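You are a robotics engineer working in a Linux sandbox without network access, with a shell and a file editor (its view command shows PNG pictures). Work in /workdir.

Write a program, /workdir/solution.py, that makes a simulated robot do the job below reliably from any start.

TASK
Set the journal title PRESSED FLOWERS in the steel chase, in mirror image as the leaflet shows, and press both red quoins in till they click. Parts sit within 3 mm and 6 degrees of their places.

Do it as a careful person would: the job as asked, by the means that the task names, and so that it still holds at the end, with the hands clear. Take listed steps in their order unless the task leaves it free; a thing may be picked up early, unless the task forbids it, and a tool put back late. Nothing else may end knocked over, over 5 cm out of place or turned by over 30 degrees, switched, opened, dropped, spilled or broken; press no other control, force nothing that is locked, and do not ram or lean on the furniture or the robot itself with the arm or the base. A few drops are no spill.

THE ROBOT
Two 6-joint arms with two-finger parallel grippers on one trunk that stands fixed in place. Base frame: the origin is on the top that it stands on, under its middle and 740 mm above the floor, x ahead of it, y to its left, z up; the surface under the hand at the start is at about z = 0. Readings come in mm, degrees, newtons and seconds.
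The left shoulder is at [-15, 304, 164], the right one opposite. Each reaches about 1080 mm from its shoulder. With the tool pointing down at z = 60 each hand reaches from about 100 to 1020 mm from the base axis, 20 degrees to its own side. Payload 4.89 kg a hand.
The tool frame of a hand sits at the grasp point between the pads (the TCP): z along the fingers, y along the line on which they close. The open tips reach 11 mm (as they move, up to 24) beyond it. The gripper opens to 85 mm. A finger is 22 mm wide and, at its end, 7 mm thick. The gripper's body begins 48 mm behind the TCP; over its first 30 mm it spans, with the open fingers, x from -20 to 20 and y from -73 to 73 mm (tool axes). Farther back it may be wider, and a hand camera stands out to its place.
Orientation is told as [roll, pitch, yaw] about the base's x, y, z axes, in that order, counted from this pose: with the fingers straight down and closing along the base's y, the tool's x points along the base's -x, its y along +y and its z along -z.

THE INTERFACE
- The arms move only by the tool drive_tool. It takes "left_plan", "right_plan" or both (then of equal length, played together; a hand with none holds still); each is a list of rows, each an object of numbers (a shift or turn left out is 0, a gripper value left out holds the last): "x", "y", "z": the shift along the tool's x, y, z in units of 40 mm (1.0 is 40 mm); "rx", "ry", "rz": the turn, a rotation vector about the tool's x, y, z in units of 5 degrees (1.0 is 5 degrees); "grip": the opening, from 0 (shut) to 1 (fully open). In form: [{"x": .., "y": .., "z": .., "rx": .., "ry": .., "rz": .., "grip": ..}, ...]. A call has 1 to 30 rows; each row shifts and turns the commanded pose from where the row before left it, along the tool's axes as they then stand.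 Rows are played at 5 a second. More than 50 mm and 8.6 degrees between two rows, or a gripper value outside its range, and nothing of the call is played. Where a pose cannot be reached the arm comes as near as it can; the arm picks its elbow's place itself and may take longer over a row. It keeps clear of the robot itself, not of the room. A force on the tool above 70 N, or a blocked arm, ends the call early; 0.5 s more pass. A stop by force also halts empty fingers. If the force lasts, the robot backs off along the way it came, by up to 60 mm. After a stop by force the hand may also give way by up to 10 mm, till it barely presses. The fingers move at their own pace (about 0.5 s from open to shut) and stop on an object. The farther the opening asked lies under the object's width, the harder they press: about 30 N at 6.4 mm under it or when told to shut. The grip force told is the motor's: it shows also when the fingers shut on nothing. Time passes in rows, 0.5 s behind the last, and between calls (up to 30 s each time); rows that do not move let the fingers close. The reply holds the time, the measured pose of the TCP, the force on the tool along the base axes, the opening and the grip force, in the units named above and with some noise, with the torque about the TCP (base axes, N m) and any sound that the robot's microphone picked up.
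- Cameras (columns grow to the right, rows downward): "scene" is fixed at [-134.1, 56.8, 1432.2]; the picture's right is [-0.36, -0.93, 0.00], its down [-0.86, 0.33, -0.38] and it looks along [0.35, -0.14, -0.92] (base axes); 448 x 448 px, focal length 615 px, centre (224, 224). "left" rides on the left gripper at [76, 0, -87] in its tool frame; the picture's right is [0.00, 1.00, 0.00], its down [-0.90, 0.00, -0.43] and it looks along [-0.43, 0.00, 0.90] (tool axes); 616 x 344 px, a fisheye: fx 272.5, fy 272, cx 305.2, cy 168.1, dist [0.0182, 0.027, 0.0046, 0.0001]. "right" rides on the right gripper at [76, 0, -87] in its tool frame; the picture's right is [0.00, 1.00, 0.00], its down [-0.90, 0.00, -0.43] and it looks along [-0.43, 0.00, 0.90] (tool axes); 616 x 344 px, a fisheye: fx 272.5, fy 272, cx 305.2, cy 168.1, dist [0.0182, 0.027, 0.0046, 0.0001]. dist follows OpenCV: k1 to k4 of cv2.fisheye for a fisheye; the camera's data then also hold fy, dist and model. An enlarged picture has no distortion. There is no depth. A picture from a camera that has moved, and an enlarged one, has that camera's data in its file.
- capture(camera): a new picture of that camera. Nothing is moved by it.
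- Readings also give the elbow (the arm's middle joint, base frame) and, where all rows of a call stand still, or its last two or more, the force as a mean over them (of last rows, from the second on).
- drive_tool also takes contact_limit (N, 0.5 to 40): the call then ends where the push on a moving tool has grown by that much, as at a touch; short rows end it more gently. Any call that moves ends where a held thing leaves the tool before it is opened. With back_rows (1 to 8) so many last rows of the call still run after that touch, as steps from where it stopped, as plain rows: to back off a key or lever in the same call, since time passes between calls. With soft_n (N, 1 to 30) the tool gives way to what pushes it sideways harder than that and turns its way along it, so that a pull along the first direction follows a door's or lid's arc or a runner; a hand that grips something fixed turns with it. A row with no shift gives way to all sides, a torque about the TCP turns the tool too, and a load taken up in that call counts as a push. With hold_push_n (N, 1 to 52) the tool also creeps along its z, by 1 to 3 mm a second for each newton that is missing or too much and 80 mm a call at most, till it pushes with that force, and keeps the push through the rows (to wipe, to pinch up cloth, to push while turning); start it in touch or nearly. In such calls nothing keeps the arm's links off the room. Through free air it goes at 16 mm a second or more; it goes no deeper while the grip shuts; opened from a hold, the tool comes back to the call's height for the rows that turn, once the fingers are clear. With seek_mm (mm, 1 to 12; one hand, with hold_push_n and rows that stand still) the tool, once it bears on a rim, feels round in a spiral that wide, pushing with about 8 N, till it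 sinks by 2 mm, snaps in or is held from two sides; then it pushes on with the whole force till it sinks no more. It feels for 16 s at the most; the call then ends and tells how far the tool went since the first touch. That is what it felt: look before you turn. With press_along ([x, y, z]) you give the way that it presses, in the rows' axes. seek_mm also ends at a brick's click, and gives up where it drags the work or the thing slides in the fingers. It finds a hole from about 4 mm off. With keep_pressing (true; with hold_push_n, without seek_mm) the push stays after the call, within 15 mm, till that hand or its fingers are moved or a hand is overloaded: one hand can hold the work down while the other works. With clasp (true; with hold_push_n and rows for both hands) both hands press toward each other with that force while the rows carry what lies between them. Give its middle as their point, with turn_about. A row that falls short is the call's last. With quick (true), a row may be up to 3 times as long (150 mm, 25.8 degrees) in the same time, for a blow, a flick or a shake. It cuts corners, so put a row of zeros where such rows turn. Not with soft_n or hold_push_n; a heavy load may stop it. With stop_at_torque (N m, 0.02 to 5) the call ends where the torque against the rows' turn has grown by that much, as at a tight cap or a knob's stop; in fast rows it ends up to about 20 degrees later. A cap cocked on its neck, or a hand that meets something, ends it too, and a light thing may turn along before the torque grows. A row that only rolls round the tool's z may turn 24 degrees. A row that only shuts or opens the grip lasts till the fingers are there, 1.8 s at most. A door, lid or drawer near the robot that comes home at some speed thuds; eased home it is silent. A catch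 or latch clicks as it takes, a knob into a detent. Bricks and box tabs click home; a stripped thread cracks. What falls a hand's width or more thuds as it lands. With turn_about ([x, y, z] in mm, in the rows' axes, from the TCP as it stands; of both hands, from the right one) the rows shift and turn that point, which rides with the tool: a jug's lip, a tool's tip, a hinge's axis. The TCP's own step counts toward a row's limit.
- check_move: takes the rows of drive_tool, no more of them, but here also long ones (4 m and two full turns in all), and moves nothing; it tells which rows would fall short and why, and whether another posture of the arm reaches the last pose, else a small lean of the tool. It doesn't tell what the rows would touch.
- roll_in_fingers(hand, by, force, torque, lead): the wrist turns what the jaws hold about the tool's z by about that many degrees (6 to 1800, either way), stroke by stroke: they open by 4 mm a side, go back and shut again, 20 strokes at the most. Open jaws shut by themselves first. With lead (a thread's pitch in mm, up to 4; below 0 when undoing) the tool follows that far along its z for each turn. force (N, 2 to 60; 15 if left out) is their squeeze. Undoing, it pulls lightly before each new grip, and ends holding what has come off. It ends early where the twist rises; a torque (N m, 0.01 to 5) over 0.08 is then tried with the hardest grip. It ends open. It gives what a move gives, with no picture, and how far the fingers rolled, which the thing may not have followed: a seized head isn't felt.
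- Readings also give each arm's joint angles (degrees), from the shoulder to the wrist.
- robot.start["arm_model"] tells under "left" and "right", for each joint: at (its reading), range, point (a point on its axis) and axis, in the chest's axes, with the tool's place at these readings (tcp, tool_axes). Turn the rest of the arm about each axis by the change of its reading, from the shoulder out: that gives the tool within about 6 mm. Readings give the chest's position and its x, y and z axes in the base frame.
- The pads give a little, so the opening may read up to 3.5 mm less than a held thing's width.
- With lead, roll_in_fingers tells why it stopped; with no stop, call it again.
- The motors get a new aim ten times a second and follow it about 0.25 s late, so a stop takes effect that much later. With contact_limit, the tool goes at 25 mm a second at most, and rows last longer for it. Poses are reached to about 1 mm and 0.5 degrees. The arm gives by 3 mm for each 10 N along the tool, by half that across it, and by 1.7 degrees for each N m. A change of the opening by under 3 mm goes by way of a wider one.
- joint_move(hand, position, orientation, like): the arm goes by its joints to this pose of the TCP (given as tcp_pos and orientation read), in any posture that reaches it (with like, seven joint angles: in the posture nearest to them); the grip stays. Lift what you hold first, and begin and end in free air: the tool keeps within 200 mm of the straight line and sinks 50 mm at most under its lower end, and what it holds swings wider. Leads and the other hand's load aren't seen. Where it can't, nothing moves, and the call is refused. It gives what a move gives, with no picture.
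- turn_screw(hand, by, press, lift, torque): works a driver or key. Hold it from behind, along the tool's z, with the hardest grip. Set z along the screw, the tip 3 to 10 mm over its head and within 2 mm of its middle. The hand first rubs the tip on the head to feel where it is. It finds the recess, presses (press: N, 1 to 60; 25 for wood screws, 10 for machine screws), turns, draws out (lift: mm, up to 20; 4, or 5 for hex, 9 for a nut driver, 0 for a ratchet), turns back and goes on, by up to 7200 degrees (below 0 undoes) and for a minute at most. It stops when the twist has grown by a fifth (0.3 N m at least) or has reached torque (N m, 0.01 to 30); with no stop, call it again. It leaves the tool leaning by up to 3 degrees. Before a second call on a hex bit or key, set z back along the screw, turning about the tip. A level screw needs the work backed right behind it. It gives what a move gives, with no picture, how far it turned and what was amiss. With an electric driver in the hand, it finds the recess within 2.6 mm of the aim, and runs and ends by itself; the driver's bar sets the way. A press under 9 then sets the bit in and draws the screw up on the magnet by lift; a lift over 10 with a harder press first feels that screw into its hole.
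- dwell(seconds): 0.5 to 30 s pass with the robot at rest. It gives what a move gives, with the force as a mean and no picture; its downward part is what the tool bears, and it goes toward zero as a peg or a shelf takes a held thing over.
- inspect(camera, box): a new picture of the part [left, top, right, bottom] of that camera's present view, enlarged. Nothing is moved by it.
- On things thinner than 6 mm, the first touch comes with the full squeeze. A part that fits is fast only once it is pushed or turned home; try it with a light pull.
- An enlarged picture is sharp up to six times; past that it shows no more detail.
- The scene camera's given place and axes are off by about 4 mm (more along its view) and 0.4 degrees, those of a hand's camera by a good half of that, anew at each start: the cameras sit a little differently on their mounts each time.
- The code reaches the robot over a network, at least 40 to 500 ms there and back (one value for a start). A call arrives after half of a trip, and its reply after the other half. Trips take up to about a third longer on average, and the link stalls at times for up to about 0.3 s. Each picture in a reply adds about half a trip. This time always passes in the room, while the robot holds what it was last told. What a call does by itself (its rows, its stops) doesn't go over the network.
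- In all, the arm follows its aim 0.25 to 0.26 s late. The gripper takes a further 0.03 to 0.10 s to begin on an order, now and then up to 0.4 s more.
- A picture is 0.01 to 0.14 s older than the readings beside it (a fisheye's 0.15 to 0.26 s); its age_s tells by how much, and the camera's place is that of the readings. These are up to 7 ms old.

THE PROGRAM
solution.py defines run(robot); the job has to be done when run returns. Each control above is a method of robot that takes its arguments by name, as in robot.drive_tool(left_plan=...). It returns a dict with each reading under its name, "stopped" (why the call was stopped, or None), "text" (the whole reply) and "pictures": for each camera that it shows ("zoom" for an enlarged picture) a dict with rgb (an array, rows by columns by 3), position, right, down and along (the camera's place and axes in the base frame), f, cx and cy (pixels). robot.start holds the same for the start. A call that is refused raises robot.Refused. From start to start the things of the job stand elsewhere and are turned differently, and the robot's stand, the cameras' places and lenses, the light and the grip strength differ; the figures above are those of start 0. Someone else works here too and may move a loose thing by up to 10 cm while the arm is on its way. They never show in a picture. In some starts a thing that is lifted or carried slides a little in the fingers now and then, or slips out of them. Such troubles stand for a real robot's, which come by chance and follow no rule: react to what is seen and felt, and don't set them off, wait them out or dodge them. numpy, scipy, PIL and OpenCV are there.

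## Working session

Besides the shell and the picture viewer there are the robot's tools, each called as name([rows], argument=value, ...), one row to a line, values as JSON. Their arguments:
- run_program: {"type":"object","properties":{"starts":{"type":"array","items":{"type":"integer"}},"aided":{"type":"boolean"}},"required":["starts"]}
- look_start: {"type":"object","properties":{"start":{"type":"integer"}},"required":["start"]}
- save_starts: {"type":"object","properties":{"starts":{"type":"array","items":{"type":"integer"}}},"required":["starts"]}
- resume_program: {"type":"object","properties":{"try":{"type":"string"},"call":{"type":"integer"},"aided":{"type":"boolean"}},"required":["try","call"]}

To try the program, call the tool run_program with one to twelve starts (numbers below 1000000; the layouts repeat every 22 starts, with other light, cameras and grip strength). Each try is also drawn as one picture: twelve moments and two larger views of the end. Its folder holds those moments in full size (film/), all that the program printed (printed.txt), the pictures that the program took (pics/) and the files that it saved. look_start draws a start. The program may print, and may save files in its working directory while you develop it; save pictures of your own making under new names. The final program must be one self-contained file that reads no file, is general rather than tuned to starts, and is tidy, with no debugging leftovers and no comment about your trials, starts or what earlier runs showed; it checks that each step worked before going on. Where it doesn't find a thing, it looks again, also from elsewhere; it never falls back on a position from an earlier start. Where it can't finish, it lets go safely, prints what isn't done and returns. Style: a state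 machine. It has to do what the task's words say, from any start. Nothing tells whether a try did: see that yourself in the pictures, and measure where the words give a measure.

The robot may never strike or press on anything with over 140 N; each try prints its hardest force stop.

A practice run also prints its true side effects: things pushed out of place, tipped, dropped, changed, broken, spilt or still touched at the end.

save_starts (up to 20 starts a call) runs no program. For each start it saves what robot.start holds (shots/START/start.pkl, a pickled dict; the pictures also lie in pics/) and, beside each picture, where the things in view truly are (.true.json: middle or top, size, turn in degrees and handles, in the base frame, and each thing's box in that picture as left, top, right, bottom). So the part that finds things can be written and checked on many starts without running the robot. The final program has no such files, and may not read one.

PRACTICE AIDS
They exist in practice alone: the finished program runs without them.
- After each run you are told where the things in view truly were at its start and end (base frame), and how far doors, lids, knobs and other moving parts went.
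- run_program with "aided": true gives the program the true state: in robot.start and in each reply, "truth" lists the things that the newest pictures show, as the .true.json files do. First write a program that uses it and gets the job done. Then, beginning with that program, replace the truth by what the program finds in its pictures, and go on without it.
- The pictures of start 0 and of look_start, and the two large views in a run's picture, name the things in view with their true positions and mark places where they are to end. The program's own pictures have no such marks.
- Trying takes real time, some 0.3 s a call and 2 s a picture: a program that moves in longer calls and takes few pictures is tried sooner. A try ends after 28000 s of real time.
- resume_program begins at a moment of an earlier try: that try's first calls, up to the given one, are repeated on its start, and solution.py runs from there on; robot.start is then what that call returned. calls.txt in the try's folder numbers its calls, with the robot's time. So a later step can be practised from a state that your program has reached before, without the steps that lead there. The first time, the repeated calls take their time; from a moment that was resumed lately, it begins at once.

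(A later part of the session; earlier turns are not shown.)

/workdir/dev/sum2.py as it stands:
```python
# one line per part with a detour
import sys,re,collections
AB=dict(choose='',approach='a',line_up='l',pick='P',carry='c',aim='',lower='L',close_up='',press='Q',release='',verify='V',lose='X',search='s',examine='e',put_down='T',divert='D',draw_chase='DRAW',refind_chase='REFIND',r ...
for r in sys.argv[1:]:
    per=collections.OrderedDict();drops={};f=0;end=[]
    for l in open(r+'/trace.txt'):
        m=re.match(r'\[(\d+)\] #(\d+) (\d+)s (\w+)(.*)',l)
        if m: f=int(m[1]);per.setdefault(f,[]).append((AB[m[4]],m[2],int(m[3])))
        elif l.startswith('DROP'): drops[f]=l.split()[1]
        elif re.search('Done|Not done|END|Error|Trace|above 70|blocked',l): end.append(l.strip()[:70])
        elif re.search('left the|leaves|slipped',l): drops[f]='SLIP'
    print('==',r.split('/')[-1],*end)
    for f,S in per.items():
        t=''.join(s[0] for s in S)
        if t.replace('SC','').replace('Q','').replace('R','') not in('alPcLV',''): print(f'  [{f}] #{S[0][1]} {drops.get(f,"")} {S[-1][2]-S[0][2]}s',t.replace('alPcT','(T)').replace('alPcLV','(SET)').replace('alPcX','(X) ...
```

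```bash
cd /workdir && cat src/30_vision.py src/10_glyphs.py; cat dev/dev.sh dev/drop.py dev/ed.py
```

```text
# --------------------------------------------------------------------------- pictures


class View:
    """An enlarged picture of a hand's camera, and how that hand stood."""

    def __init__(self, picture, arm):
        self.arm, self.tool = arm, Frame.tool(arm.pose)
        given = Frame(np.c_[picture["right"], picture["down"], picture["along"]], picture["position"])
        self.lens = self.tool.inverse() @ given
        self.focal, self.centre = picture["f"], np.array([picture["cx"], picture["cy"]])
        self.logs = np.log(cv2.GaussianBlur(picture["rgb"].astype(np.float32), (0, 0), 0.7) + 4)
        self.free = np.ones(self.logs.shape[:2], np.uint8)
        balls = hand_balls(arm.opening)
        for side in (-1, 1):
            finger = balls[(side * balls[:, 1] > 0) & (balls[:, 2] > -40)]
            ends = [finger[:, :3] + finger[:, 3:] * way for way in np.vstack([np.eye(3), -np.eye(3)])]
            self.free = self.without(self.tool(np.vstack(ends))).free

    @property
    def camera(self):
        return self.tool @ self.arm.mount @ self.lens

    def without(self, *bodies):
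        """The same picture, less what these convex bodies, each given by its corners, cover in it."""
        view = copy.copy(self)
        view.free = self.free.copy()
        for corners in bodies:
            cv2.fillConvexPoly(view.free, cv2.convexHull(self.project(corners).astype(np.int32)), 0)
        return view

    def project(self, points):
        local = self.camera.inverse()(points)
        return self.centre + self.focal * local[..., :2] / np.maximum(local[..., 2:], 1)

    def scale(self, point):
        """Pixels to the mm at this point."""
        return self.focal / max(self.camera.inverse()(point)[2], 1)

    def at_height(self, points, z):
        """Where the rays to these points cross a level plane."""
        rays = points - self.camera.origin
        return self.camera.origin + rays * (z - self.camera.origin[2]) / rays[..., 2:]

    def read(self, pixels):
        """The logs of the colours at a grid of pixels, and whether each is seen."""
        pixels = pixels.astype(np.float32)
        return (cv2.remap(self.logs, pixels, None, cv2.INTER_LINEAR, borderMode=cv2.BORDER_REPLICATE),
                cv2.remap(self.free, pixels, None, cv2.INTER_NEAREST) > 0)

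    def sees(self, points):
        return self.read(self.project(points)[None])[1].all()

    def flattened(self, plane, half, step=1.0):
        """The picture on a grid round the plane's origin; columns go with its x, rows with its y."""
        x, y = np.meshgrid(*(step * np.arange(-round(h / step), round(h / step) + 1) for h in half))
        return self.read(self.project(plane(np.dstack([x, y, 0 * x]))))


def box_corners(size):
    return np.array(list(itertools.product(*[(-s / 2, s / 2) for s in size])))


def body(kind):
    """The corners of a part or the leaflet in its own frame."""
    if kind == "leaflet":
        return (box_corners((LEAFLET_LENGTH, LEAFLET_WIDTH, 1)) + (LEAFLET_LENGTH / 2, 0, 0)) @ turn("y", LEAFLET_SLOPE)
    corners = box_corners(SIZES[kind])
    if kind == "quoin":
        foot = corners[corners[:, 2] < 0]
        return np.vstack([corners[corners[:, 2] > 0], foot + (0, 0, QUOIN_TAPER),
                          foot - np.sign(foot) * QUOIN_FOOT])
    return corners


@functools.lru_cache(maxsize=None)
def marks(kind):
    """The outlines on top of a letter or the chase, each with the tint inside it."""
    if kind == "chase":
        long, wide, top = CHASE_SIZE / (2, 2, 1)
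        loops = [("chase", rectangle(-long, long, -wide, wide))]
        loops += [("quoin", [(-81, y), (-90, y + 6), (-90, y - 6)]) for y, _ in ROWS]
        return [(np.array(TINTS[tint]), np.c_[loop, np.full(len(loop), top)]) for tint, loop in loops]
    loops = [np.array([p.split(",") for p in text.split()], float) / 10 for text in GLYPHS[kind].split("/")]
    return [(np.array(TINTS["ink"]) * (-1 if i else 1), np.c_[loop, np.full(len(loop), SIZES[kind][2] / 2)])
            for i, loop in enumerate(loops)]


@functools.lru_cache(maxsize=None)
def faces(kind):
    """The outward normal of each face of a part, and which corners it has."""
    planes = np.unique(ConvexHull(body(kind)).equations.round(6), axis=0)
    return [(plane[:3], np.abs(body(kind) @ plane[:3] + plane[3]) < 0.01) for plane in planes]


def creases(kind, frame, view):
    """The edges between the faces that a picture shows: their two ends, and the middle of the lighter face."""
    corners, eye = body(kind), unit(frame.inverse()(view.camera.origin))

    def lightness(face):
        return view.read(view.project(frame((corners[face] + corners[face].mean(0)) / 2))[None])[0].mean()

    shown = sorted((face for normal, face in faces(kind) if normal @ eye > 0.2), key=lightness)
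    return [np.vstack([corners[dark & light], corners[light].mean(0)])
            for dark, light in itertools.combinations(shown, 2) if (dark & light).sum() == 2]


def outlines(kind, frame, view):
    """The loops by which a thing is measured, each with the tint inside it and how many of its sides count."""
    if kind in GLYPHS or kind == "chase":
        return [(tint, loop, len(loop)) for tint, loop in marks(kind)]
    corners = body(kind)
    hull = cv2.convexHull(view.project(frame(corners)).astype(np.float32), returnPoints=False)[:, 0]
    inner = creases(kind, frame, view) if kind in SIZES else []
    return [(TINTS[kind], corners[hull], len(hull))] + [(TINTS["crease"], loop, 1) for loop in inner]


class Trace:
    """The edges of a thing as one picture shows them, sought within reach (mm) of where it is thought to be."""

    def __init__(self, kind, frame, view, reach, held=False):
        self.view, self.scale = view, view.scale(frame.origin)
        self.spacing, bodily = 0.7 if kind in SIZES else 2.5, kind in SIZES and kind not in GLYPHS
        self.tolerance = math.hypot(0.55 if bodily else 0.25, 0.7 / self.scale)
        points, across, tints = [], [], []
        for tint, loop, count in outlines(kind, frame, view):
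            corners = view.project(frame(loop))
            sides = np.roll(corners, -1, 0) - corners
            lengths = np.linalg.norm(np.roll(loop, -1, 0) - loop, axis=1)
            at = np.arange(self.spacing / 2, lengths[:count].sum(), self.spacing)
            side = np.searchsorted(np.cumsum(lengths), at)
            share = 1 - (np.cumsum(lengths)[side] - at) / lengths[side]
            inward = np.sign(cv2.contourArea(corners.astype(np.float32), oriented=True)) * np.array([-1, 1])
            points.append(loop[side] + share[:, None] * (np.roll(loop, -1, 0) - loop)[side])
            across.append(unit(sides[side] + 1e-9)[:, ::-1] * inward)
            tints.append(np.tile(tint, (len(at), 1)))
        silhouette = len(points[0]) if bodily else 0
        points, across, tints = np.vstack(points), np.vstack(across), np.vstack(tints)

        blur = max(0.15 * self.scale, 0.8 if kind in GLYPHS else 1.2)
        span = max(reach * self.scale, 1.5)
        offsets = blur / 2 * np.arange(-math.ceil(2 * span / blur) - 5, math.ceil(2 * span / blur) + 6)
        pixels = view.project(frame(points))
        colours, seen = 0, np.ones(len(points), bool)
        if kind == "chase":     # where a side shows, its upper and lower edge can't be told apart
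            inside = ((view.project(frame(points * (1, 1, 0))) - pixels) * across).sum(1) > -0.3 * self.scale
            seen = inside | (np.abs(points[:, :2]) < CHASE_SIZE[:2] / 2 - 1).all(1)
        for aside in (-0.35, 0, 0.35):
            start = pixels + aside * self.spacing * self.scale * across[:, ::-1] * (1, -1)
            logs, free = view.read(start[:, None] + offsets[:, None] * across[:, None])
            colours, seen = colours + np.exp(logs), seen & (held | free.all(1))
        # The plain colours tell best where a blurred edge lies; their logs tell it from a shadow.
        plain, logs = (6 * (ndimage.gaussian_filter1d(values, 2, axis=1, order=1) * tints[:, None]).sum(2)
                       for values in (colours / colours.mean(1, keepdims=True), np.log(colours)))
        rises = np.minimum(plain, 1.6 * logs)
        peak = (rises * (np.abs(offsets) <= span) * np.exp(-0.5 * (offsets / span) ** 2)).argmax(1)
        rows, peak = np.arange(len(peak)), np.clip(peak, 1, len(offsets) - 2)
        before, rise, after = rises[rows, peak - 1], rises[rows, peak], rises[rows, peak + 1]
        offset = offsets[peak] + blur / 2 * np.clip((after - before) / (4 * rise - 2 * (after + before) + 1e-9), -1, 1)
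        offset[:silhouette] -= self.scale * (EDGE_LOSS_HELD if held else EDGE_LOSS)
        found = seen & (rise > 0.18)
        self.sought = seen.sum()
        self.points, self.across = points[found], across[found]
        self.pixels = (pixels + offset[:, None] * across)[found]

    def misses(self, frame):
        return ((self.view.project(frame(self.points)) - self.pixels) * self.across).sum(1) / self.scale

    def support(self, frame):
        """The share of the sought outline that the picture bears out."""
        return np.exp(-(self.misses(frame) / self.tolerance) ** 2).sum() / max(self.sought, 1)


# How far a thing may be off, as shifts (mm) and turns (radians), if it lies flat and if it leans on something.
LEVEL, LEANING = (20, 20, 0, 0, 0, 1), (10, 10, 3, 0.5, 0.5, 0.5)


def adjust(misses, doubts, reach, start=None):
    """The step that makes the misses least, with the doubts as its expected size; it keeps to 0 where they are 0."""
    spread = np.diag(np.asarray(doubts, float))[np.flatnonzero(doubts)]
    steps = np.zeros(len(spread)) if start is None else start @ np.linalg.pinv(spread)
    for _ in range(3):
        now = misses(steps @ spread)
        slopes = np.array([misses((steps + d) @ spread) - now for d in 1e-4 * np.eye(len(steps))]).T / 1e-4
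        weighted = slopes.T / (1 + (3 * now / reach) ** 2)
        steps -= np.linalg.solve(weighted @ slopes + np.eye(len(steps)), weighted @ now + steps)
    return steps @ spread


def fit(kind, frame, views, reaches=(2.5, 1.2, 0.7), doubts=LEVEL, hand=None):
    """The thing's frame that agrees best with the pictures, and the share of its outline that they bear out.

    For a thing that is held, hand is the tool's frame, and the doubts are along its axes.
    """
    axes = np.kron(np.eye(2), hand.axes if hand else np.eye(3))
    for reach in reaches:
        traces = [Trace(kind, frame, view, reach, held=bool(hand)) for view in views]
        step = adjust(lambda step: np.concatenate([t.misses(frame.nudged(axes @ step)) for t in traces]), doubts, reach)
        frame = frame.nudged(axes @ step)
    return frame, sum(t.support(frame) * t.sought for t in traces) / max(sum(t.sought for t in traces), 40)


def stamp(areas, yaw, half, step=1.0):
    """A filter that gives the weighted sum of the means over these areas (weight, loops), turned by yaw."""
    size, total = 2 * round(half / step) + 1, 0
    for weight, loops in areas:
        fine = np.zeros((4 * size, 4 * size), np.uint8)
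        turned = [np.asarray(loop, float)[:, :2] @ turn("z", yaw)[:2, :2].T for loop in loops]
        cv2.fillPoly(fine, [np.round(16 * (4 * loop / step + 2 * size - 0.5)).astype(np.int32) for loop in turned],
                     255, shift=4)
        coarse = cv2.resize(fine, (size, size), interpolation=cv2.INTER_AREA).astype(np.float32)
        total = total + weight * coarse / coarse.sum()
    return total.astype(np.float32)


def rectangle(x0, x1, y0, y1):
    return [(x0, y0), (x1, y0), (x1, y1), (x0, y1)]


# --------------------------------------------------------------------------- the chase and the leaflet


def table_colour(views):
    """The logs of the green table's colour, as this camera gives them."""
    logs = np.vstack([view.logs[::4, ::4][view.free[::4, ::4] > 0] for view in views])
    grey = logs @ TINTS["chase"]
    return np.median(logs[(grey < np.percentile(grey, 45)) & (grey > np.percentile(grey, 10))], axis=0)


def mosaic(views, centre, half, step):
    """The mean of the pictures on a level plane, less the table's colour."""
    total, count = 0, 0
    for view in views:
        logs, seen = view.flattened(Frame.flat(*centre, 0), half, step)
        total, count = total + (logs - view.arm.table) * seen[..., None], count + seen
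    return total / np.maximum(count, 1)[..., None]


def best_place(layers, centre, yaws, half, step):
    """The level frame where the stamps of the layers (picture, areas) respond most."""
    best = (-np.inf, None)
    for yaw in yaws:
        response = sum(cv2.filter2D(picture.astype(np.float32), -1, stamp(areas, yaw, half, step),
                                    borderType=cv2.BORDER_CONSTANT) for picture, areas in layers)
        _, top, _, at = cv2.minMaxLoc(response)
        if top > best[0]:
            best = (top, Frame.flat(*(centre[:2] + step * (np.array(at) - np.array(response.shape[::-1]) // 2)), 0, yaw))
    return best[1]


def find_chase(views):
    centre, (long, wide) = np.array([280.0, 0.0, CHASE_SIZE[2]]), CHASE_SIZE[:2] / 2
    picture = mosaic(views, centre, (260, 360), 3)
    plate = rectangle(-long, long, -wide, wide)
    rim = [rectangle(-long - 12, long + 12, -wide - 12, wide + 12), plate]
    redness = np.clip(picture @ TINTS["quoin"], 0, 0.6)
    layers = [(np.clip(picture @ TINTS["chase"], 0, 1), [(1, [plate]), (-1, rim)]),
              (redness, [(1, [rectangle(-90, -64, y - 6, y + 6) for y, _ in ROWS]), (-1, [plate])])]
    return fit("chase", best_place(layers, centre, range(0, 360, 4), 126, 3), views, (8, 4, 3))


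def find_leaflet(views):
    centre, wide = np.array([470.0, 0.0, 0.0]), LEAFLET_WIDTH / 2
    picture = mosaic(views, centre, (120, 520), 3)
    paper = np.clip(np.minimum(picture @ TINTS["leaflet"] * 2, picture @ TINTS["chase"] * 2), 0, 1)
    areas = [(1, [rectangle(3, 24, -wide, wide)]), (-0.8, [rectangle(-20, -3, -wide, wide)]),
             (-0.2, [rectangle(3, 24, wide + 15, wide + 45), rectangle(3, 24, -wide - 45, -wide - 15)])]
    frame = best_place([(paper, areas)], centre, np.arange(-20, 20.1, 1), 260, 3)
    return fit("leaflet", frame, views, (10, 5, 3))


def calibrate(arm, chase, views):
    """Finds how the arm's camera really sits, from pictures of the chase from several sides; gives the chase too."""
    doubts, step = np.r_[LEVEL, (1.5,) * 3, (0.003,) * 3], np.zeros(12)

    def placed(step):
        arm.mount = Frame(np.eye(3), CAMERA_PLACE).nudged(step[6:]) @ Frame(np.eye(3), -CAMERA_PLACE)
        return chase.nudged(step[:6])

    def misses(step):
        frame = placed(step)
        return np.concatenate([trace.misses(frame) for trace in traces])

    for reach in (8, 5, 2.5, 1.2, 0.8):
        traces = [Trace("chase", placed(step), view, reach) for view in views]
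        step = adjust(misses, doubts, reach, step)
    return fit("chase", placed(step), views[-3:], (1.2,))

# The faces of the type, seen from above, in tenths of a mm: the outline of the ink, then its holes.
GLYPHS = {
    "P": "-50,94 -63,82 -69,72 -72,61 -73,33 -71,20 -66,5 -56,-8 -39,-19 -20,-22 10,-22 12,-24 12,-86 8,-89 -15,-92 "
         "-16,-103 71,-104 71,-92 55,-89 52,-86 52,87 56,90 73,93 74,103 72,104 -10,104 -34,100 / -8,87 10,88 12,85 "
         "12,-4 10,-6 -5,-6 -20,0 -28,12 -32,26 -33,51 -29,70 -21,81",
    "R": "78,104 7,105 -9,104 -29,97 -38,91 -44,84 -50,72 -54,49 -53,29 -49,15 -45,6 -37,-4 -25,-12 -62,-86 -66,-89 "
         "-79,-93 -79,-104 -34,-104 -32,-103 9,-15 25,-16 26,-45 26,-87 8,-93 8,-103 77,-104 77,-93 63,-90 60,-87 "
         "60,85 62,89 79,93 / -2,86 14,88 25,88 26,86 26,6 24,1 6,1 -5,4 -13,11 -18,22 -21,44 -20,64 -15,78 -9,83",
    "E": "-60,104 -60,52 -59,51 -50,53 -47,83 -45,85 -27,87 14,87 15,85 15,13 14,11 -24,10 -26,13 -30,33 -39,33 "
         "-39,-29 -31,-30 -29,-28 -26,-10 -24,-7 13,-7 15,-9 15,-85 14,-87 2,-88 -52,-85 -55,-80 -60,-47 -69,-46 "
         "-70,-54 -69,-102 -68,-104 -42,-104 70,-104 70,-93 55,-90 51,-87 51,86 56,90 70,92 71,103",
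    "S": "-54,98 -55,96 -55,50 -43,50 -42,51 -37,74 -33,80 -19,86 -5,89 15,87 25,83 34,73 36,58 33,49 21,38 -39,13 "
         "-52,4 -59,-5 -66,-20 -69,-36 -67,-56 -60,-77 -55,-83 -43,-94 -31,-99 -16,-103 24,-104 45,-100 69,-93 "
         "68,-40 57,-40 50,-70 46,-75 35,-83 17,-88 -7,-88 -21,-83 -30,-76 -33,-71 -37,-54 -33,-40 -23,-30 -10,-23 "
         "17,-14 39,-4 50,5 57,12 64,24 68,46 67,63 61,78 52,89 44,95 30,100 18,103 -9,104",
    "D": "-45,94 -56,86 -70,69 -79,49 -82,30 -84,3 -83,-23 -79,-47 -69,-70 -63,-79 -51,-90 -38,-97 -27,-101 -10,-104 "
         "82,-103 84,-102 82,-91 66,-88 62,-86 62,87 64,90 83,93 84,104 82,105 -2,105 -25,102 / 21,88 23,86 23,-83 "
         "20,-86 -5,-86 -18,-83 -24,-78 -31,-69 -38,-54 -43,-16 -43,17 -41,34 -34,59 -27,71 -19,79 -3,86",
    "F": "-65,104 -66,100 -65,49 -56,49 -55,51 -52,81 -49,86 7,88 9,85 9,3 -29,2 -31,5 -34,28 -44,28 -44,-42 -34,-41 "
         "-31,-18 -29,-15 7,-15 9,-17 9,-86 5,-90 -17,-93 -18,-104 64,-104 64,-93 48,-90 45,-87 46,87 66,93 66,103",
    "L": "-7,104 -7,92 10,89 14,85 14,-86 -21,-88 -45,-85 -55,-43 -63,-42 -60,-102 -57,-104 63,-104 64,-93 49,-89 "
         "46,-87 45,86 48,89 63,93 63,103",
    "O": "-20,102 -34,99 -49,92 -62,80 -74,62 -81,42 -85,20 -85,-12 -82,-37 -77,-55 -70,-69 -64,-78 -48,-92 -35,-98 "
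         "-16,-103 11,-104 24,-102 37,-97 54,-88 65,-76 76,-58 82,-39 85,-19 86,10 84,35 79,54 72,69 64,79 50,92 "
         "37,98 17,103 / -3,89 8,88 18,85 33,72 38,60 42,47 45,22 45,-29 41,-49 37,-63 31,-73 24,-81 15,-86 4,-89 "
         "-7,-88 -19,-85 -30,-75 -34,-69 -42,-44 -45,-5 -43,36 -40,55 -35,66 -30,75 -22,83 -10,88",
    "W": "-109,104 -110,94 -99,90 -96,86 -54,-104 -40,-104 -5,18 -3,20 34,-104 46,-104 95,85 97,89 109,93 109,103 "
         "43,104 44,93 58,90 60,87 30,-26 28,-30 -7,87 -19,87 -20,85 -53,-27 -55,-29 -80,85 -79,90 -62,94 -62,104",
    "T": "-81,104 -81,47 -72,46 -70,48 -67,82 -66,85 -37,87 -22,87 -20,85 -20,-86 -22,-89 -46,-92 -46,-103 45,-104 "
         "46,-101 45,-92 24,-89 20,-86 20,85 21,87 44,87 65,85 67,78 70,47 80,46 81,104",
    "B": "-46,95 -56,87 -60,79 -64,67 -64,49 -60,35 -54,25 -47,17 -35,8 -49,4 -60,-3 -67,-10 -73,-21 -76,-35 -76,-52 "
         "-72,-70 -66,-81 -51,-95 -39,-100 -18,-104 75,-103 75,-92 60,-89 55,-85 55,87 60,90 75,93 76,104 -15,104 "
         "-30,102 / -20,-4 -7,-1 16,-1 18,-3 18,-85 16,-87 -17,-87 -25,-83 -33,-72 -37,-53 -36,-30 -31,-15 -26,-8 / "
         "-10,86 0,88 15,88 18,86 18,17 15,15 -5,15 -11,17 -20,25 -23,32 -25,48 -24,68 -18,81",
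}
#!/bin/bash
cd /workdir; echo "$1" > dev/opt.py; cat dev/trace.py dev/opt.py > dev/x.py; dev/build.sh dev/x.py
LIMIT=3300
def HOOK(job):
    import random
    rnd=random.Random(int(abs(job.robot.start['pictures']['scene']['position'][0])*1000));done=set();carry=Job.carry
    def dropping(self):
        plan,arm,b=self.plan,self.arm,self.bench
        if not plan.spot and b.empty[0] not in done:
            done.add(b.empty[0])
            if rnd.random()<(0.25 if plan.part.kind in GLYPHS else 0.45):
                if rnd.random()<0.3:
                    r=rnd.choice((5,10,10,20,35));pose=plan.put[1]+np.r_[rnd.uniform(-r,r),rnd.uniform(-r,r),rnd.uniform(0,5),rnd.uniform(-3,3),rnd.uniform(-3,3),rnd.uniform(-r,r)]
                    if self.travel(arm,pose):
                        print('DROP',plan.part.kind,b.chase.axes.T@(pose[:3]-plan.put[1][:3]));arm.grip(45);return self.lose
                else:
                    path=next(arm.routes(arm.pose,arm.unwound(plan.put[1]),b.for_travel(),arm.opening,plan.load),None)
                    if path and arm.allows(path):
                        rows=rows_along(interpolate(path,45,8.0))+[{}];k=int(rnd.random()**1.5*len(rows));rows[k]['grip']=45/85
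                        arm.drive(rows[:k+2]+[{}]);print('DROP',plan.part.kind,'row',k,'of',len(rows),b.chase.inverse()(arm.pose[:3]));return self.lose
        return carry(self)
    dropping.__name__='carry';Job.carry=dropping
def sub(f,a,b,n=1):
    f='/workdir/'+f;s=open(f).read();assert s.count(a)>=1,(f,a);assert n==0 or s.count(a)==n,(f,a,s.count(a));open(f,'w').write(s.replace(a,b))
def between(f,a,b,new):
    f='/workdir/'+f;s=open(f).read();i=s.index(a);j=s.index(b,i) if b else len(s);open(f,'w').write(s[:i]+new+s[j:])
```

```bash
cd /workdir && python3 dev/sum2.py runs/028_* 2>&1 | cut -c1-260 | head -70; cat dev/tr.py; cat dev/h.py; cat dev/trace.py
```

```text
== 028_start101 Done. END filled 18 real 1720s
  [1] #89 R 111s (X)se(T)R(SET)
  [6] #264 D 62s (X)s(SET)
  [8] #332 F 257s (X)se(T)e(T)(T)(SET)
  [11] #554  65s (T)(SET)
  [12] #600  64s (T)(SET)
  [13] #642  68s (T)(SET)
  [14] #689 S 100s (X)se(T)R(SET)
  [15] #760  69s (T)(SET)
== 028_start102 Done. END filled 18 real 1220s
  [8] #245 F 141s (X)se(T)(T)(SET)
  [11] #403 W 47s (X)s(SET)
  [12] #440  43s alP(SET)
  [13] #473 R 49s (X)s(SET)
  [14] #510  54s (T)(SET)
  [15] #550 narrow 52s (X)s(SET)
  [17] #626 quoin 145s (X)se(T)R(T)alPcLQV
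== 028_start103 Done. END filled 18 real 1199s
  [0] #0 P 113s SC(X)se(SET)
  [5] #182  54s (T)(SET)
  [6] #223 D 167s (X)see(T)Re(T)(SET)
  [8] #389 F 84s (X)se(T)R(SET)
  [12] #521  54s (T)(SET)
  [14] #583 S 89s (T)(X)s(SET)
  [17] #695  56s (T)alPcLQV
== 028_start105 Done. END filled 18 real 1680s
  [1] #91 R 157s (X)see(T)R(T)(SET)
  [3] #234 S 72s (X)se(SET)
  [8] #405  69s alalP(T)(SET)
  [9] #458  55s (T)(SET)
  [11] #526 W 50s (X)s(SET)
  [12] #567  53s (T)(SET)
  [13] #610 R 114s e(T)(X)s(SET)
  [14] #699 S 140s (X)seRe(T)(SET)
  [15] #810  64s (T)(SET)
  [16] #872 quoin 60s R(X)salPcLQV
== 028_start107 Not done (found no P within reach). Still to be set: P, R, E, S, S, E, END filled 0 real 562s
  [0] #0 P 338s SC(X)seResssssssssssssssssssssssss
== 028_start109 Done. END filled 18 real 2093s
  [5] #172 E 47s (X)s(SET)
  [6] #206  58s (T)(SET)
  [7] #246 wide 220s (T)(X)se(T)R(T)(SET)
  [9] #432  75s (T)(SET)
  [11] #502  58s (T)(SET)
  [12] #543  326s e(T)e(T)ealPcDcT(T)al(T)(SET)
  [14] #805 S 87s as(T)(X)s(SET)
  [15] #868 narrow 61s (X)s(SET)
  [16] #918 quoin 174s R(X)sealalalal(T)RalPcLQV
  [17] #1051  108s (T)alPcDcTalPcLQV
== 028_start110 Done. END filled 18 real 1567s
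  [0] #0  149s SCalal(T)(SET)
  [6] #210  55s al(T)(SET)
  [7] #252 wide 74s (X)see(SET)
  [13] #430  57s al(T)(SET)
  [14] #472  114s sssssssssssss(T)(SET)
  [15] #559 narrow 83s (X)s(T)(SET)
  [16] #631 quoin 220s RalPXs(X)sasalPalPalPalPalPalPalPalP(T)alPcLQV
  [17] #829  123s ssssssssssssal(T)alPcLQV
== 028_start112 Not done (too many attempts to get the part into the chase). Still to  END filled 16 real 1971s
  [0] #0  138s SCalalas(SET)
  [2] #125 E 59s (X)s(SET)
  [5] #222  84s alal(T)(SET)
  [7] #300 wide 130s (X)seR(T)(SET)
  [9] #425 L 50s (X)s(SET)
  [10] #464 O 106s (X)se(T)R(SET)
  [12] #568  172s e(T)e(T)(SET)
  [14] #727 S 82s (T)(X)s(SET)
  [15] #791 narrow 126s (X)see(T)R(SET)
  [16] #892 quoin 252s R(X)seRalPcLBcLBcLBDcTRalPcLBcLBcLBDcTRalPcLBcLBcLBDcTRalalPcL
== 028_start95 Done. END filled 18 real 1921s
# usage: tr.py run [from_call] [to_call]  - compact trace of states
import sys,re
r=sys.argv[1];a=int(sys.argv[2]) if len(sys.argv)>2 else 0;b=int(sys.argv[3]) if len(sys.argv)>3 else 1e9;n=0
for l in open(f'/workdir/runs/{r}/trace.txt'):
    m=re.match(r'\[(\d+)\] #(\d+) (\d+)s (\w+)(.*)',l);k=re.match(r'\s+#(\d+)',l)
    if m or k: n=int(m[2] if m else k[1])
    if a<=n<=b:
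        l=re.sub(r'\s+',' ',l).replace('[ ','[').replace(' ]',']').replace('. ',' ').replace('.]',']')
        if m and m[4] in('line_up','approach','release','pick','carry','close_up','aim') and not m[5].strip().startswith(('x',)) and 'via' not in l and len(sys.argv)<5: print(m[4][:4],end=' ');continue
        print(re.sub(r'stopped in row \d+ \(\w+ hand\): ','',l)[:190])
import pickle,glob,sys,time
exec(''.join(open(f).read() for f in sorted(glob.glob('/workdir/'+__import__('os').environ.get('SRC','src')+'/*.py'))))
np.set_printoptions(precision=2,suppress=True,linewidth=160)
class Fake:
    def __init__(s,n): s.name=n;s.mount=Frame(np.eye(3),np.zeros(3));s.opening=85
def load(f,opening=85):
    log,truth=pickle.load(open(f+'/look.pkl','rb'))
    arms={n:Fake(n) for n in ('left','right')};V=[]
    for e in log:
        tag,a,pose,p=e[:4]
        arms[a].pose=pose;arms[a].opening=e[4] if len(e)>4 else opening;v=View(p,arms[a]);v.tag=tag;v.rgb=p['rgb'];V.append(v)
    for a in arms.values():
        S=[v for v in V if v.arm is a and v.tag=='survey']
        if S: a.table=table_colour(S)
    return arms,V,truth
RUNS=['runs/008_start7']+sorted(glob.glob('runs/010_*'))
def draw(v,items,sc=1):
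    im=np.ascontiguousarray(v.rgb[...,::-1]);im=cv2.resize(im,None,fx=sc,fy=sc,interpolation=cv2.INTER_CUBIC)
    for kind,fr,*txt in items:
        for t,l,*c in outlines(kind,fr,v):
            cv2.polylines(im,[np.round(((v.project(fr(l[:2] if c==[1] else l))+.5)*sc-.5)*16).astype(np.int32)],True,(0,255,255),1,cv2.LINE_AA,4)
        if txt: cv2.putText(im,str(txt[0]),tuple((v.project(fr.origin)*sc+(10,-14)).astype(int).tolist()),0,.5,(255,255,255),1)
    return im
def sheet(ims,cols,sc=1,out='dev/v.png'):
    ims=list(ims)
    while len(ims)%cols: ims.append(ims[0]*0)
    cv2.imwrite(out,cv2.resize(np.vstack([np.hstack(ims[i:i+cols]) for i in range(0,len(ims),cols)]),None,fx=sc,fy=sc,interpolation=cv2.INTER_AREA))
def records(pat):
    for name in sorted(glob.glob(pat)):
        with open(name,'rb') as f:
            while True:
                try: yield pickle.load(f)
                except Exception: break
def snaps(run):
    mod=sys.modules.setdefault('sol',type(sys)('sol'))
    for c in (Job,Arm,Bench,Part,Plan,Frame): setattr(mod,c.__name__,c)
    S={s[2]:s for s in records(run+'/snaps.pk')} or pickle.load(open(run+'/snaps.pkl','rb'))
    S={k:(v[0],pickle.loads(v[1])) for k,v in S.items()}
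    for _,j in S.values():
        if 'filled' in j.bench.__dict__ and hasattr(Bench,'filled'): j.bench.empty=list(range(j.bench.__dict__.pop('filled'),18))
    return S
class Lazy(View):
    def __getattr__(s,k):
        if k not in ('rgb','logs','free') : raise AttributeError(k)
        s.rgb=cv2.imdecode(s.png,1);s.logs=np.log(s.rgb.astype(np.float32)+4);s.free=np.ones(s.logs.shape[:2],np.uint8)
        balls=hand_balls(s.opening)
        for side in (-1,1):
            finger=balls[(side*balls[:,1]>0)&(balls[:,2]>-40)]
            s.free=s.without(s.tool(np.vstack([finger[:,:3]+finger[:,3:]*w for w in np.vstack([np.eye(3),-np.eye(3)])]))).free
        return s.__dict__[k]
    def drop(s):
        for k in ('rgb','logs','free'): s.__dict__.pop(k,None)
    def without(s,*b): s.free;return View.without(s,*b)
def looks(run):
    S=snaps(run);out=[]
    for n,state,d in list(records(run+'/looks?.pk')) or pickle.load(open(run+'/looks.pkl','rb')):
        k=max(k for k in S if k<n);job=S[k][1];last=S[max(S)][1]
        arm=[a for a in last.arms if a.name==d['arm']][0]
        v=Lazy.__new__(Lazy);v.arm=arm;v.tool=Frame(*d['tool']);v.lens=Frame(*d['lens']);v.focal=d['focal'];v.centre=d['centre'];v.png=d['logs']
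        v.n=n;v.state=state;v.job=job;v.opening=d['opening'];v.run=run;out.append(v)
    return out

# ---- development only
import pickle, time, base64, zlib, copy
import builtins
TRACE=open('trace.txt','w',buffering=1)
def print(*a,**k):
    builtins.print(*a,file=TRACE)
    if str(a[0]).startswith(('END','Not done','Done')): builtins.print(*a)
np.set_printoptions(precision=2,suppress=True,linewidth=200)
class Counted:
    def __init__(s,r): s.r=r;s.n=0;s.t=0;s.start=r.start;s.Refused=r.Refused;s.F={}
    def __getattr__(s,k):
        f=getattr(s.r,k)
        def g(**kw):
            s.n+=1;o=f(**kw);s.t=o.get('time',s.t) or s.t
            if k=='drive_tool':
                a='left' if 'left_plan' in kw else 'right'
                s.F[a]=np.array(o[a+'_ft_force'])
                extra=[l for l in o['text'].split('\n') if l and not l.startswith(('left','right','chest','time','stopped'))]
                keys=[q for q in o if not q.startswith(('left','right','chest','time','stopped','text','pictures','truth'))]
                st=str(o['stopped']).replace('the force on the tool changed by as much as was asked','touch')
                extra=[l for l in extra if not l.startswith('stops so')];keys=[q for q in keys if not q.startswith('stops so')]
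                if o['stopped'] or extra or keys or np.linalg.norm(s.F[a])>8:
                    print(f"      #{s.n} {st.split(';')[0][:95]} pos {o[a+'_tcp_pos']} F {o[a+'_ft_force']} op {o[a+'_opening']} {extra or ''} {keys or ''}",st if 'click' in st else '')
            return o
        return g
def traced(name,f):
    def g(*a,**k):
        r=f(*a,**k)
        if name=='find_in_hand':
            d=a[2].tool.inverse()@r.frame;e=a[2].tool.inverse()@a[1]
            print(f'      held s{r.support:.2f} d{d.origin-e.origin} rot{Rotation.from_matrix(d.axes@e.axes.T).as_rotvec(degrees=True)}')
        return r
    return g
find_in_hand=traced('find_in_hand',find_in_hand)
_fit=fit;LAST={}
def fit(kind,frame,views,*a,**k):
    r=_fit(kind,frame,views,*a,**k);LAST['fit']=(kind,frame,r);return r
_look=Arm.look;LOOKS=[]
def look(self,point,radius):
    v=_look(self,point,radius);c=copy.copy(v);c.arm=self.name;c.logs=np.round(np.exp(v.logs)-4).astype(np.uint8);c.free=None;c.opening=self.opening
    d=c.__dict__
    for k in ('tool','lens'): d[k]=(d[k].axes,d[k].origin)
    d['logs']=cv2.imencode('.png',d['logs'])[1];LOOKS.append(1)
    with open(f'looks{len(LOOKS)//80}.pk','ab') as f: pickle.dump((self.robot.n,STATE[0],d),f)
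    return v
Arm.look=look;STATE=[None]
def snapshot(job):
    keep=job.robot,job.views;job.robot=None;job.views=[]
    for a in job.arms: a.robot=None
    def plain(o,seen={}):
        return o
    import sys
    mod=sys.modules.setdefault('sol',type(sys)('sol'))
    for c in (Job,Arm,Bench,Part,Plan,Frame): c.__module__='sol';setattr(mod,c.__name__,c)
    b=pickle.dumps(job);job.robot,job.views=keep
    for a in job.arms: a.robot=job.robot
    return b
def run(robot):
    robot=Counted(robot);job=Job(robot);state=job.rise;SN=open('snaps.pk','wb')
    if 'RESUME' in globals():
        snapshot(job);name,blob,robot.n=pickle.loads(zlib.decompress(base64.b64decode(RESUME)));job=pickle.loads(blob);job.robot=robot
        for a in job.arms: a.robot=robot;a.read(robot.start)
        state=getattr(job,name)
    t0=time.time()
    if 'HOOK' in globals(): HOOK(job)
    try:
        while state:
            n=state.__name__;STATE[0]=n;SN.write(pickle.dumps((n,snapshot(job),robot.n)));SN.flush();b=job.bench;f=(b.empty+[18])[0];c_0=b.chase;c0=robot.n;cpu=time.process_time()
            if n in('choose',) and f>=globals().get('UNTIL',99): break
            if time.time()-t0>globals().get('LIMIT',3000): print('END by time limit');break
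            state=state();x=''
            if n=='calibrate': x=f'{b.chase.origin} {b.chase.yaw:.2f} '+' '.join(f"{p.kind[:4]}{'' if p.upright else '*'}" for p in b.loose)
            if n in('choose','line_up') and job.plan and state and state.__name__ in('approach','pick'):
                p=job.plan;x=f'{p.part.kind} {p.part.frame.origin} s{p.part.support:.2f} {p.arm.name} {np.round(p.pick[0][3:])} op{p.opening}'+(f' via {p.spot.origin}' if p.spot else '')
            if n=='verify': x='NONE' if job.part is None else f'{job.part.kind} s{job.part.support:.2f} chase d{(c_0.inverse()@b.chase).origin} d{(b.slot(f).frame.inverse()@job.part.frame).origin}'
            if n=='aim':
                k,f0,(f1,s)=LAST['fit'];d=f0.inverse()@f1;x=f'{k} s{s:.2f} d{d.origin} {d.yaw:.2f}'
            if n in('lower','close_up','press'): x=f'off {b.chase.axes.T@(job.arm.pose[:3]-job.plan.put[0][:3])} F{b.chase.axes.T@robot.F[job.arm.name]}'
            if n=='examine': x=' '.join(f"{p.kind[:4]}{'' if p.upright else '*'}:{p.sides_seen}" for p in b.loose if p.sides_seen is not None)
            if n in('examine','search','put_down'): x+=' | '+' '.join(f"{p.kind[:4]}@{b.chase.inverse()(p.frame.origin).round(1)}up{p.frame.axes[2].round(1)}s{p.support:.2f}" for p in b.loose if b.on_chase(p) or not p.upright or p.unread)
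            if n=='review': x=f'amiss {job.amiss} empty {b.empty}'
            if n=='draw_chase' or n=='refind_chase': x=f'{b.chase.origin} {b.chase.yaw:.1f} leeway {job.leeway}'
            print(f'[{f}] #{c0} {robot.t:.0f}s {n} {x}'+(f' cpu{time.process_time()-cpu:.0f}' if time.process_time()-cpu>4 else ''))
    except (Stuck,robot.Refused) as e:
        job.give_up(e)
    finally:
        print('END filled',len(job.bench.filled()),f'real {time.time()-t0:.0f}s')
```

```bash
cd /workdir && python3 dev/tr.py 028_start110 631 900 | cut -c1-200; grep -n "pop" runs/*/trace.txt | cut -c1-260
```

```text
[16] #631 827s review amiss [] empty [16, 17] 
[16] #634 827s choose quoin [452.69 -422.75 16.5] s0.83 right [0 0 83] op36.0 
appr line pick [16] #650 846s lose 
[16] #651 849s search | 
[16] #654 849s choose quoin [467.34 -373.96 10.5] s0.89 right [0 0 83] op36.0 
appr line pick DROP quoin row 2 of 9 [-186.76 -98.66 78.6] 
carr [16] #669 869s lose 
[16] #670 872s search | 
[16] #673 872s choose quoin [470.65 -305.77 16.5] s0.49 right [0 0 -56] op25.8 via [370 -240 10.5] 
appr [16] #681 885s search | 
[16] #684 885s choose quoin [479.91 -321.84 16.5] s0.77 right [0 0 17] op36.0 
appr line  #694 touch pos [474.4, -323.8, 46.8] F [-0.2, -0.3, 1.4] op 35.4 
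pick [16] #695 896s choose quoin [480.54 -321.65 10.5] s0.82 right [0 0 16] op36.0 
appr line  #705 touch pos [486.7, -319.6, 46.9] F [-0.1, -0.1, 1.3] op 36.2 
pick [16] #706 906s choose quoin [480.45 -321.45 10.5] s0.85 right [0 0 -164] op36.0 
appr line  #716 touch pos [474.0, -323.6, 47.0] F [-0.1, 0.5, 1.4] op 35.9 
pick [16] #717 921s choose quoin [479.64 -321.85 10.5] s0.75 right [0 0 -164] op36.0 
appr line  #727 touch pos [485.2, -320.6, 46.7] F [-0.5, 0.2, 0.9] op 35.9 
pick [16] #728 931s choose quoin [479.72 -321.82 10.5] s0.78 left [0 0 16] op36.0 
appr line  #741 touch pos [473.4, -324.1, 46.9] F [0.1, -0.7, 0.9] op 35.5 
pick [16] #742 949s choose quoin [480 -321.93 10.5] s0.72 left [0 0 16] op36.0 
appr line  #752 touch pos [486.5, -320.0, 46.9] F [0.2, -0.6, 1.0] op 35.5 
pick [16] #753 958s choose quoin [479.85 -321.99 10.5] s0.73 left [0 0 -163] op36.0 
appr line  #763 touch pos [473.7, -323.4, 46.8] F [-0.5, 1.2, 0.8] op 35.5 
pick [16] #764 973s choose quoin [480.03 -321.56 10.5] s0.81 left [0 0 -164] op36.0 
appr line  #774 touch pos [485.5, -320.7, 46.7] F [0.3, 0.5, 0.9] op 36.0 
pick [16] #775 982s choose quoin [479.12 -321.9 10.5] s0.72 right [0 0 -74] op25.8 via [370 -240 10.5] 
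appr [16] #786 998s line_up quoin [480.37 -322.31 10.5] s0.83 right [0 0 -74] op25.8 via [370 -240 10.5] 
pick  held s0.88 d[0.72 0.7 -1.74] rot[0 -0 -0.78] 
carr  #796 touch pos [368.9, -240.2, 40.8] F [0.0, -0.8, 1.2] op 13.8 
[16] #793 1020s put_down | 
[16] #805 1020s choose quoin [369.7 -240.02 16.5] s0.90 right [0 0 -151] op36.0 
appr line pick  held s0.77 d[0.59 1.29 -1.51] rot[0 0 0.17] 
carr aim  #825 touch pos [256.8, -120.3, 40.9] F [-1.0, 0.6, -0.8] op 24.0 ['heard: snap'] ['heard'] 
[16] #821 1044s lower off [0.11 0.68 1.72] F[0.42 1.09 -0.8] 
[16] #825 1044s press off [0.11 0.68 1.72] F[0.42 1.09 -0.8] 
 #826 None pos [256.8, -120.1, 41.9] F [0.2, 0.6, -0.2] op 31.7 ['heard: pop'] ['heard'] 
rele [16] #827 1047s verify quoin s1.00 chase d[0.15 0.64 0] d[0 0 0] 
[17] #829 1047s choose 
[17] #829 1051s search | 
[17] #832 1051s choose 
[17] #832 1056s search | 
[17] #835 1056s choose 
[17] #835 1061s search | 
[17] #838 1061s choose 
[17] #838 1064s search | 
[17] #841 1064s choose 
[17] #841 1067s search | 
[17] #844 1067s choose 
[17] #844 1076s search | 
[17] #849 1076s choose 
[17] #849 1079s search | 
[17] #852 1079s choose 
[17] #852 1086s search | 
[17] #861 1086s choose 
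[17] #861 1089s search | 
[17] #864 1089s choose 
[17] #864 1092s search | 
[17] #867 1092s choose 
[17] #867 1095s search | 
[17] #870 1095s choose 
[17] #870 1104s search | quoi@[-217.9 -214.1 12]up[0 1 0]s0.58 
[17] #875 1104s choose quoin [467.98 -301.5 12] s0.58 right [0 -0 24] op25.8 via [370 -240 12] 
appr [17] #883 1110s line_up quoin [470.67 -299.77 12] s0.91 right [-0 -35 45] op25.8 via [370 -240 10.5] 
appr [17] #891 1116s line_up quoin [470.96 -298.87 12] s0.83 right [0 -35 46] op25.8 via [370 -240 10.5] 
pick carr  #900 touch pos [379.5, -222.4, 30.3] F [-0.2, 0.0, 1.0] op 14.1 
[17] #897 1140s put_down | 
runs/028_start110/trace.txt:368:      #826 None pos [256.8, -120.1, 41.9] F [0.2, 0.6, -0.2] op 31.7 ['heard: pop'] ['heard'] 
```

```bash
cd /workdir && python3 dev/tr.py 028_start112 892 990 | cut -c1-200
```

```text
[16] #892 1173s review amiss [] empty [16, 17] 
[16] #895 1173s choose quoin [164.7 -91.92 10.5] s0.91 right [0 0 51] op36.0 
appr line pick DROP quoin [4.71 -0.59 4.52] 
carr [16] #915 1200s lose 
[16] #916 1204s search | quoi@[-68.5 25 14.5]up[0 0 1]s0.00 
[16] #920 1204s choose 
[16] #920 1223s examine | cpu5 
[16] #936 1223s choose 
[16] #936 1235s review amiss [] empty [16, 17] 
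[16] #940 1235s choose quoin [433.85 22.13 10.5] s0.92 right [0 0 131] op36.0 
appr line pick  held s0.73 d[0.72 1.45 -0.57] rot[-0 -0 -0.02] 
carr aim  #961 touch pos [315.1, -79.7, 61.7] F [0.1, -0.7, 1.0] op 24.0 ['heard: snap'] ['heard'] 
[16] #959 1258s lower off [-0.64 -0.84 21.98] F[-0.7 -0.08 1] 
[16] #961 1259s back_out 
 held s0.73 d[-0.15 0.58 -0.23] rot[0 -0 0.07] 
carr aim  #968 touch pos [315.1, -78.8, 61.7] F [-0.6, 0.2, 1.1] op 24.0 
[16] #966 1263s lower off [0.09 -0.32 22.21] F[0.22 0.59 1.1] 
[16] #968 1264s back_out 
 held s0.72 d[-0.08 -0.25 0.91] rot[-0 1.97 -0] 
carr aim  #975 touch pos [315.8, -79.2, 61.5] F [-0.4, -0.3, 0.3] op 24.0 
[16] #973 1269s lower off [0.67 -1 21.29] F[-0.29 0.41 0.3] 
[16] #975 1270s back_out 
[16] #976 1270s divert 
 held s0.93 d[-0.66 -0.46 0.28] rot[0 0 -0.13] 
carr  #982 touch pos [213.8, -4.7, 36.4] F [-1.1, 0.8, 1.3] op 24.0 
[16] #979 1285s put_down | 
```

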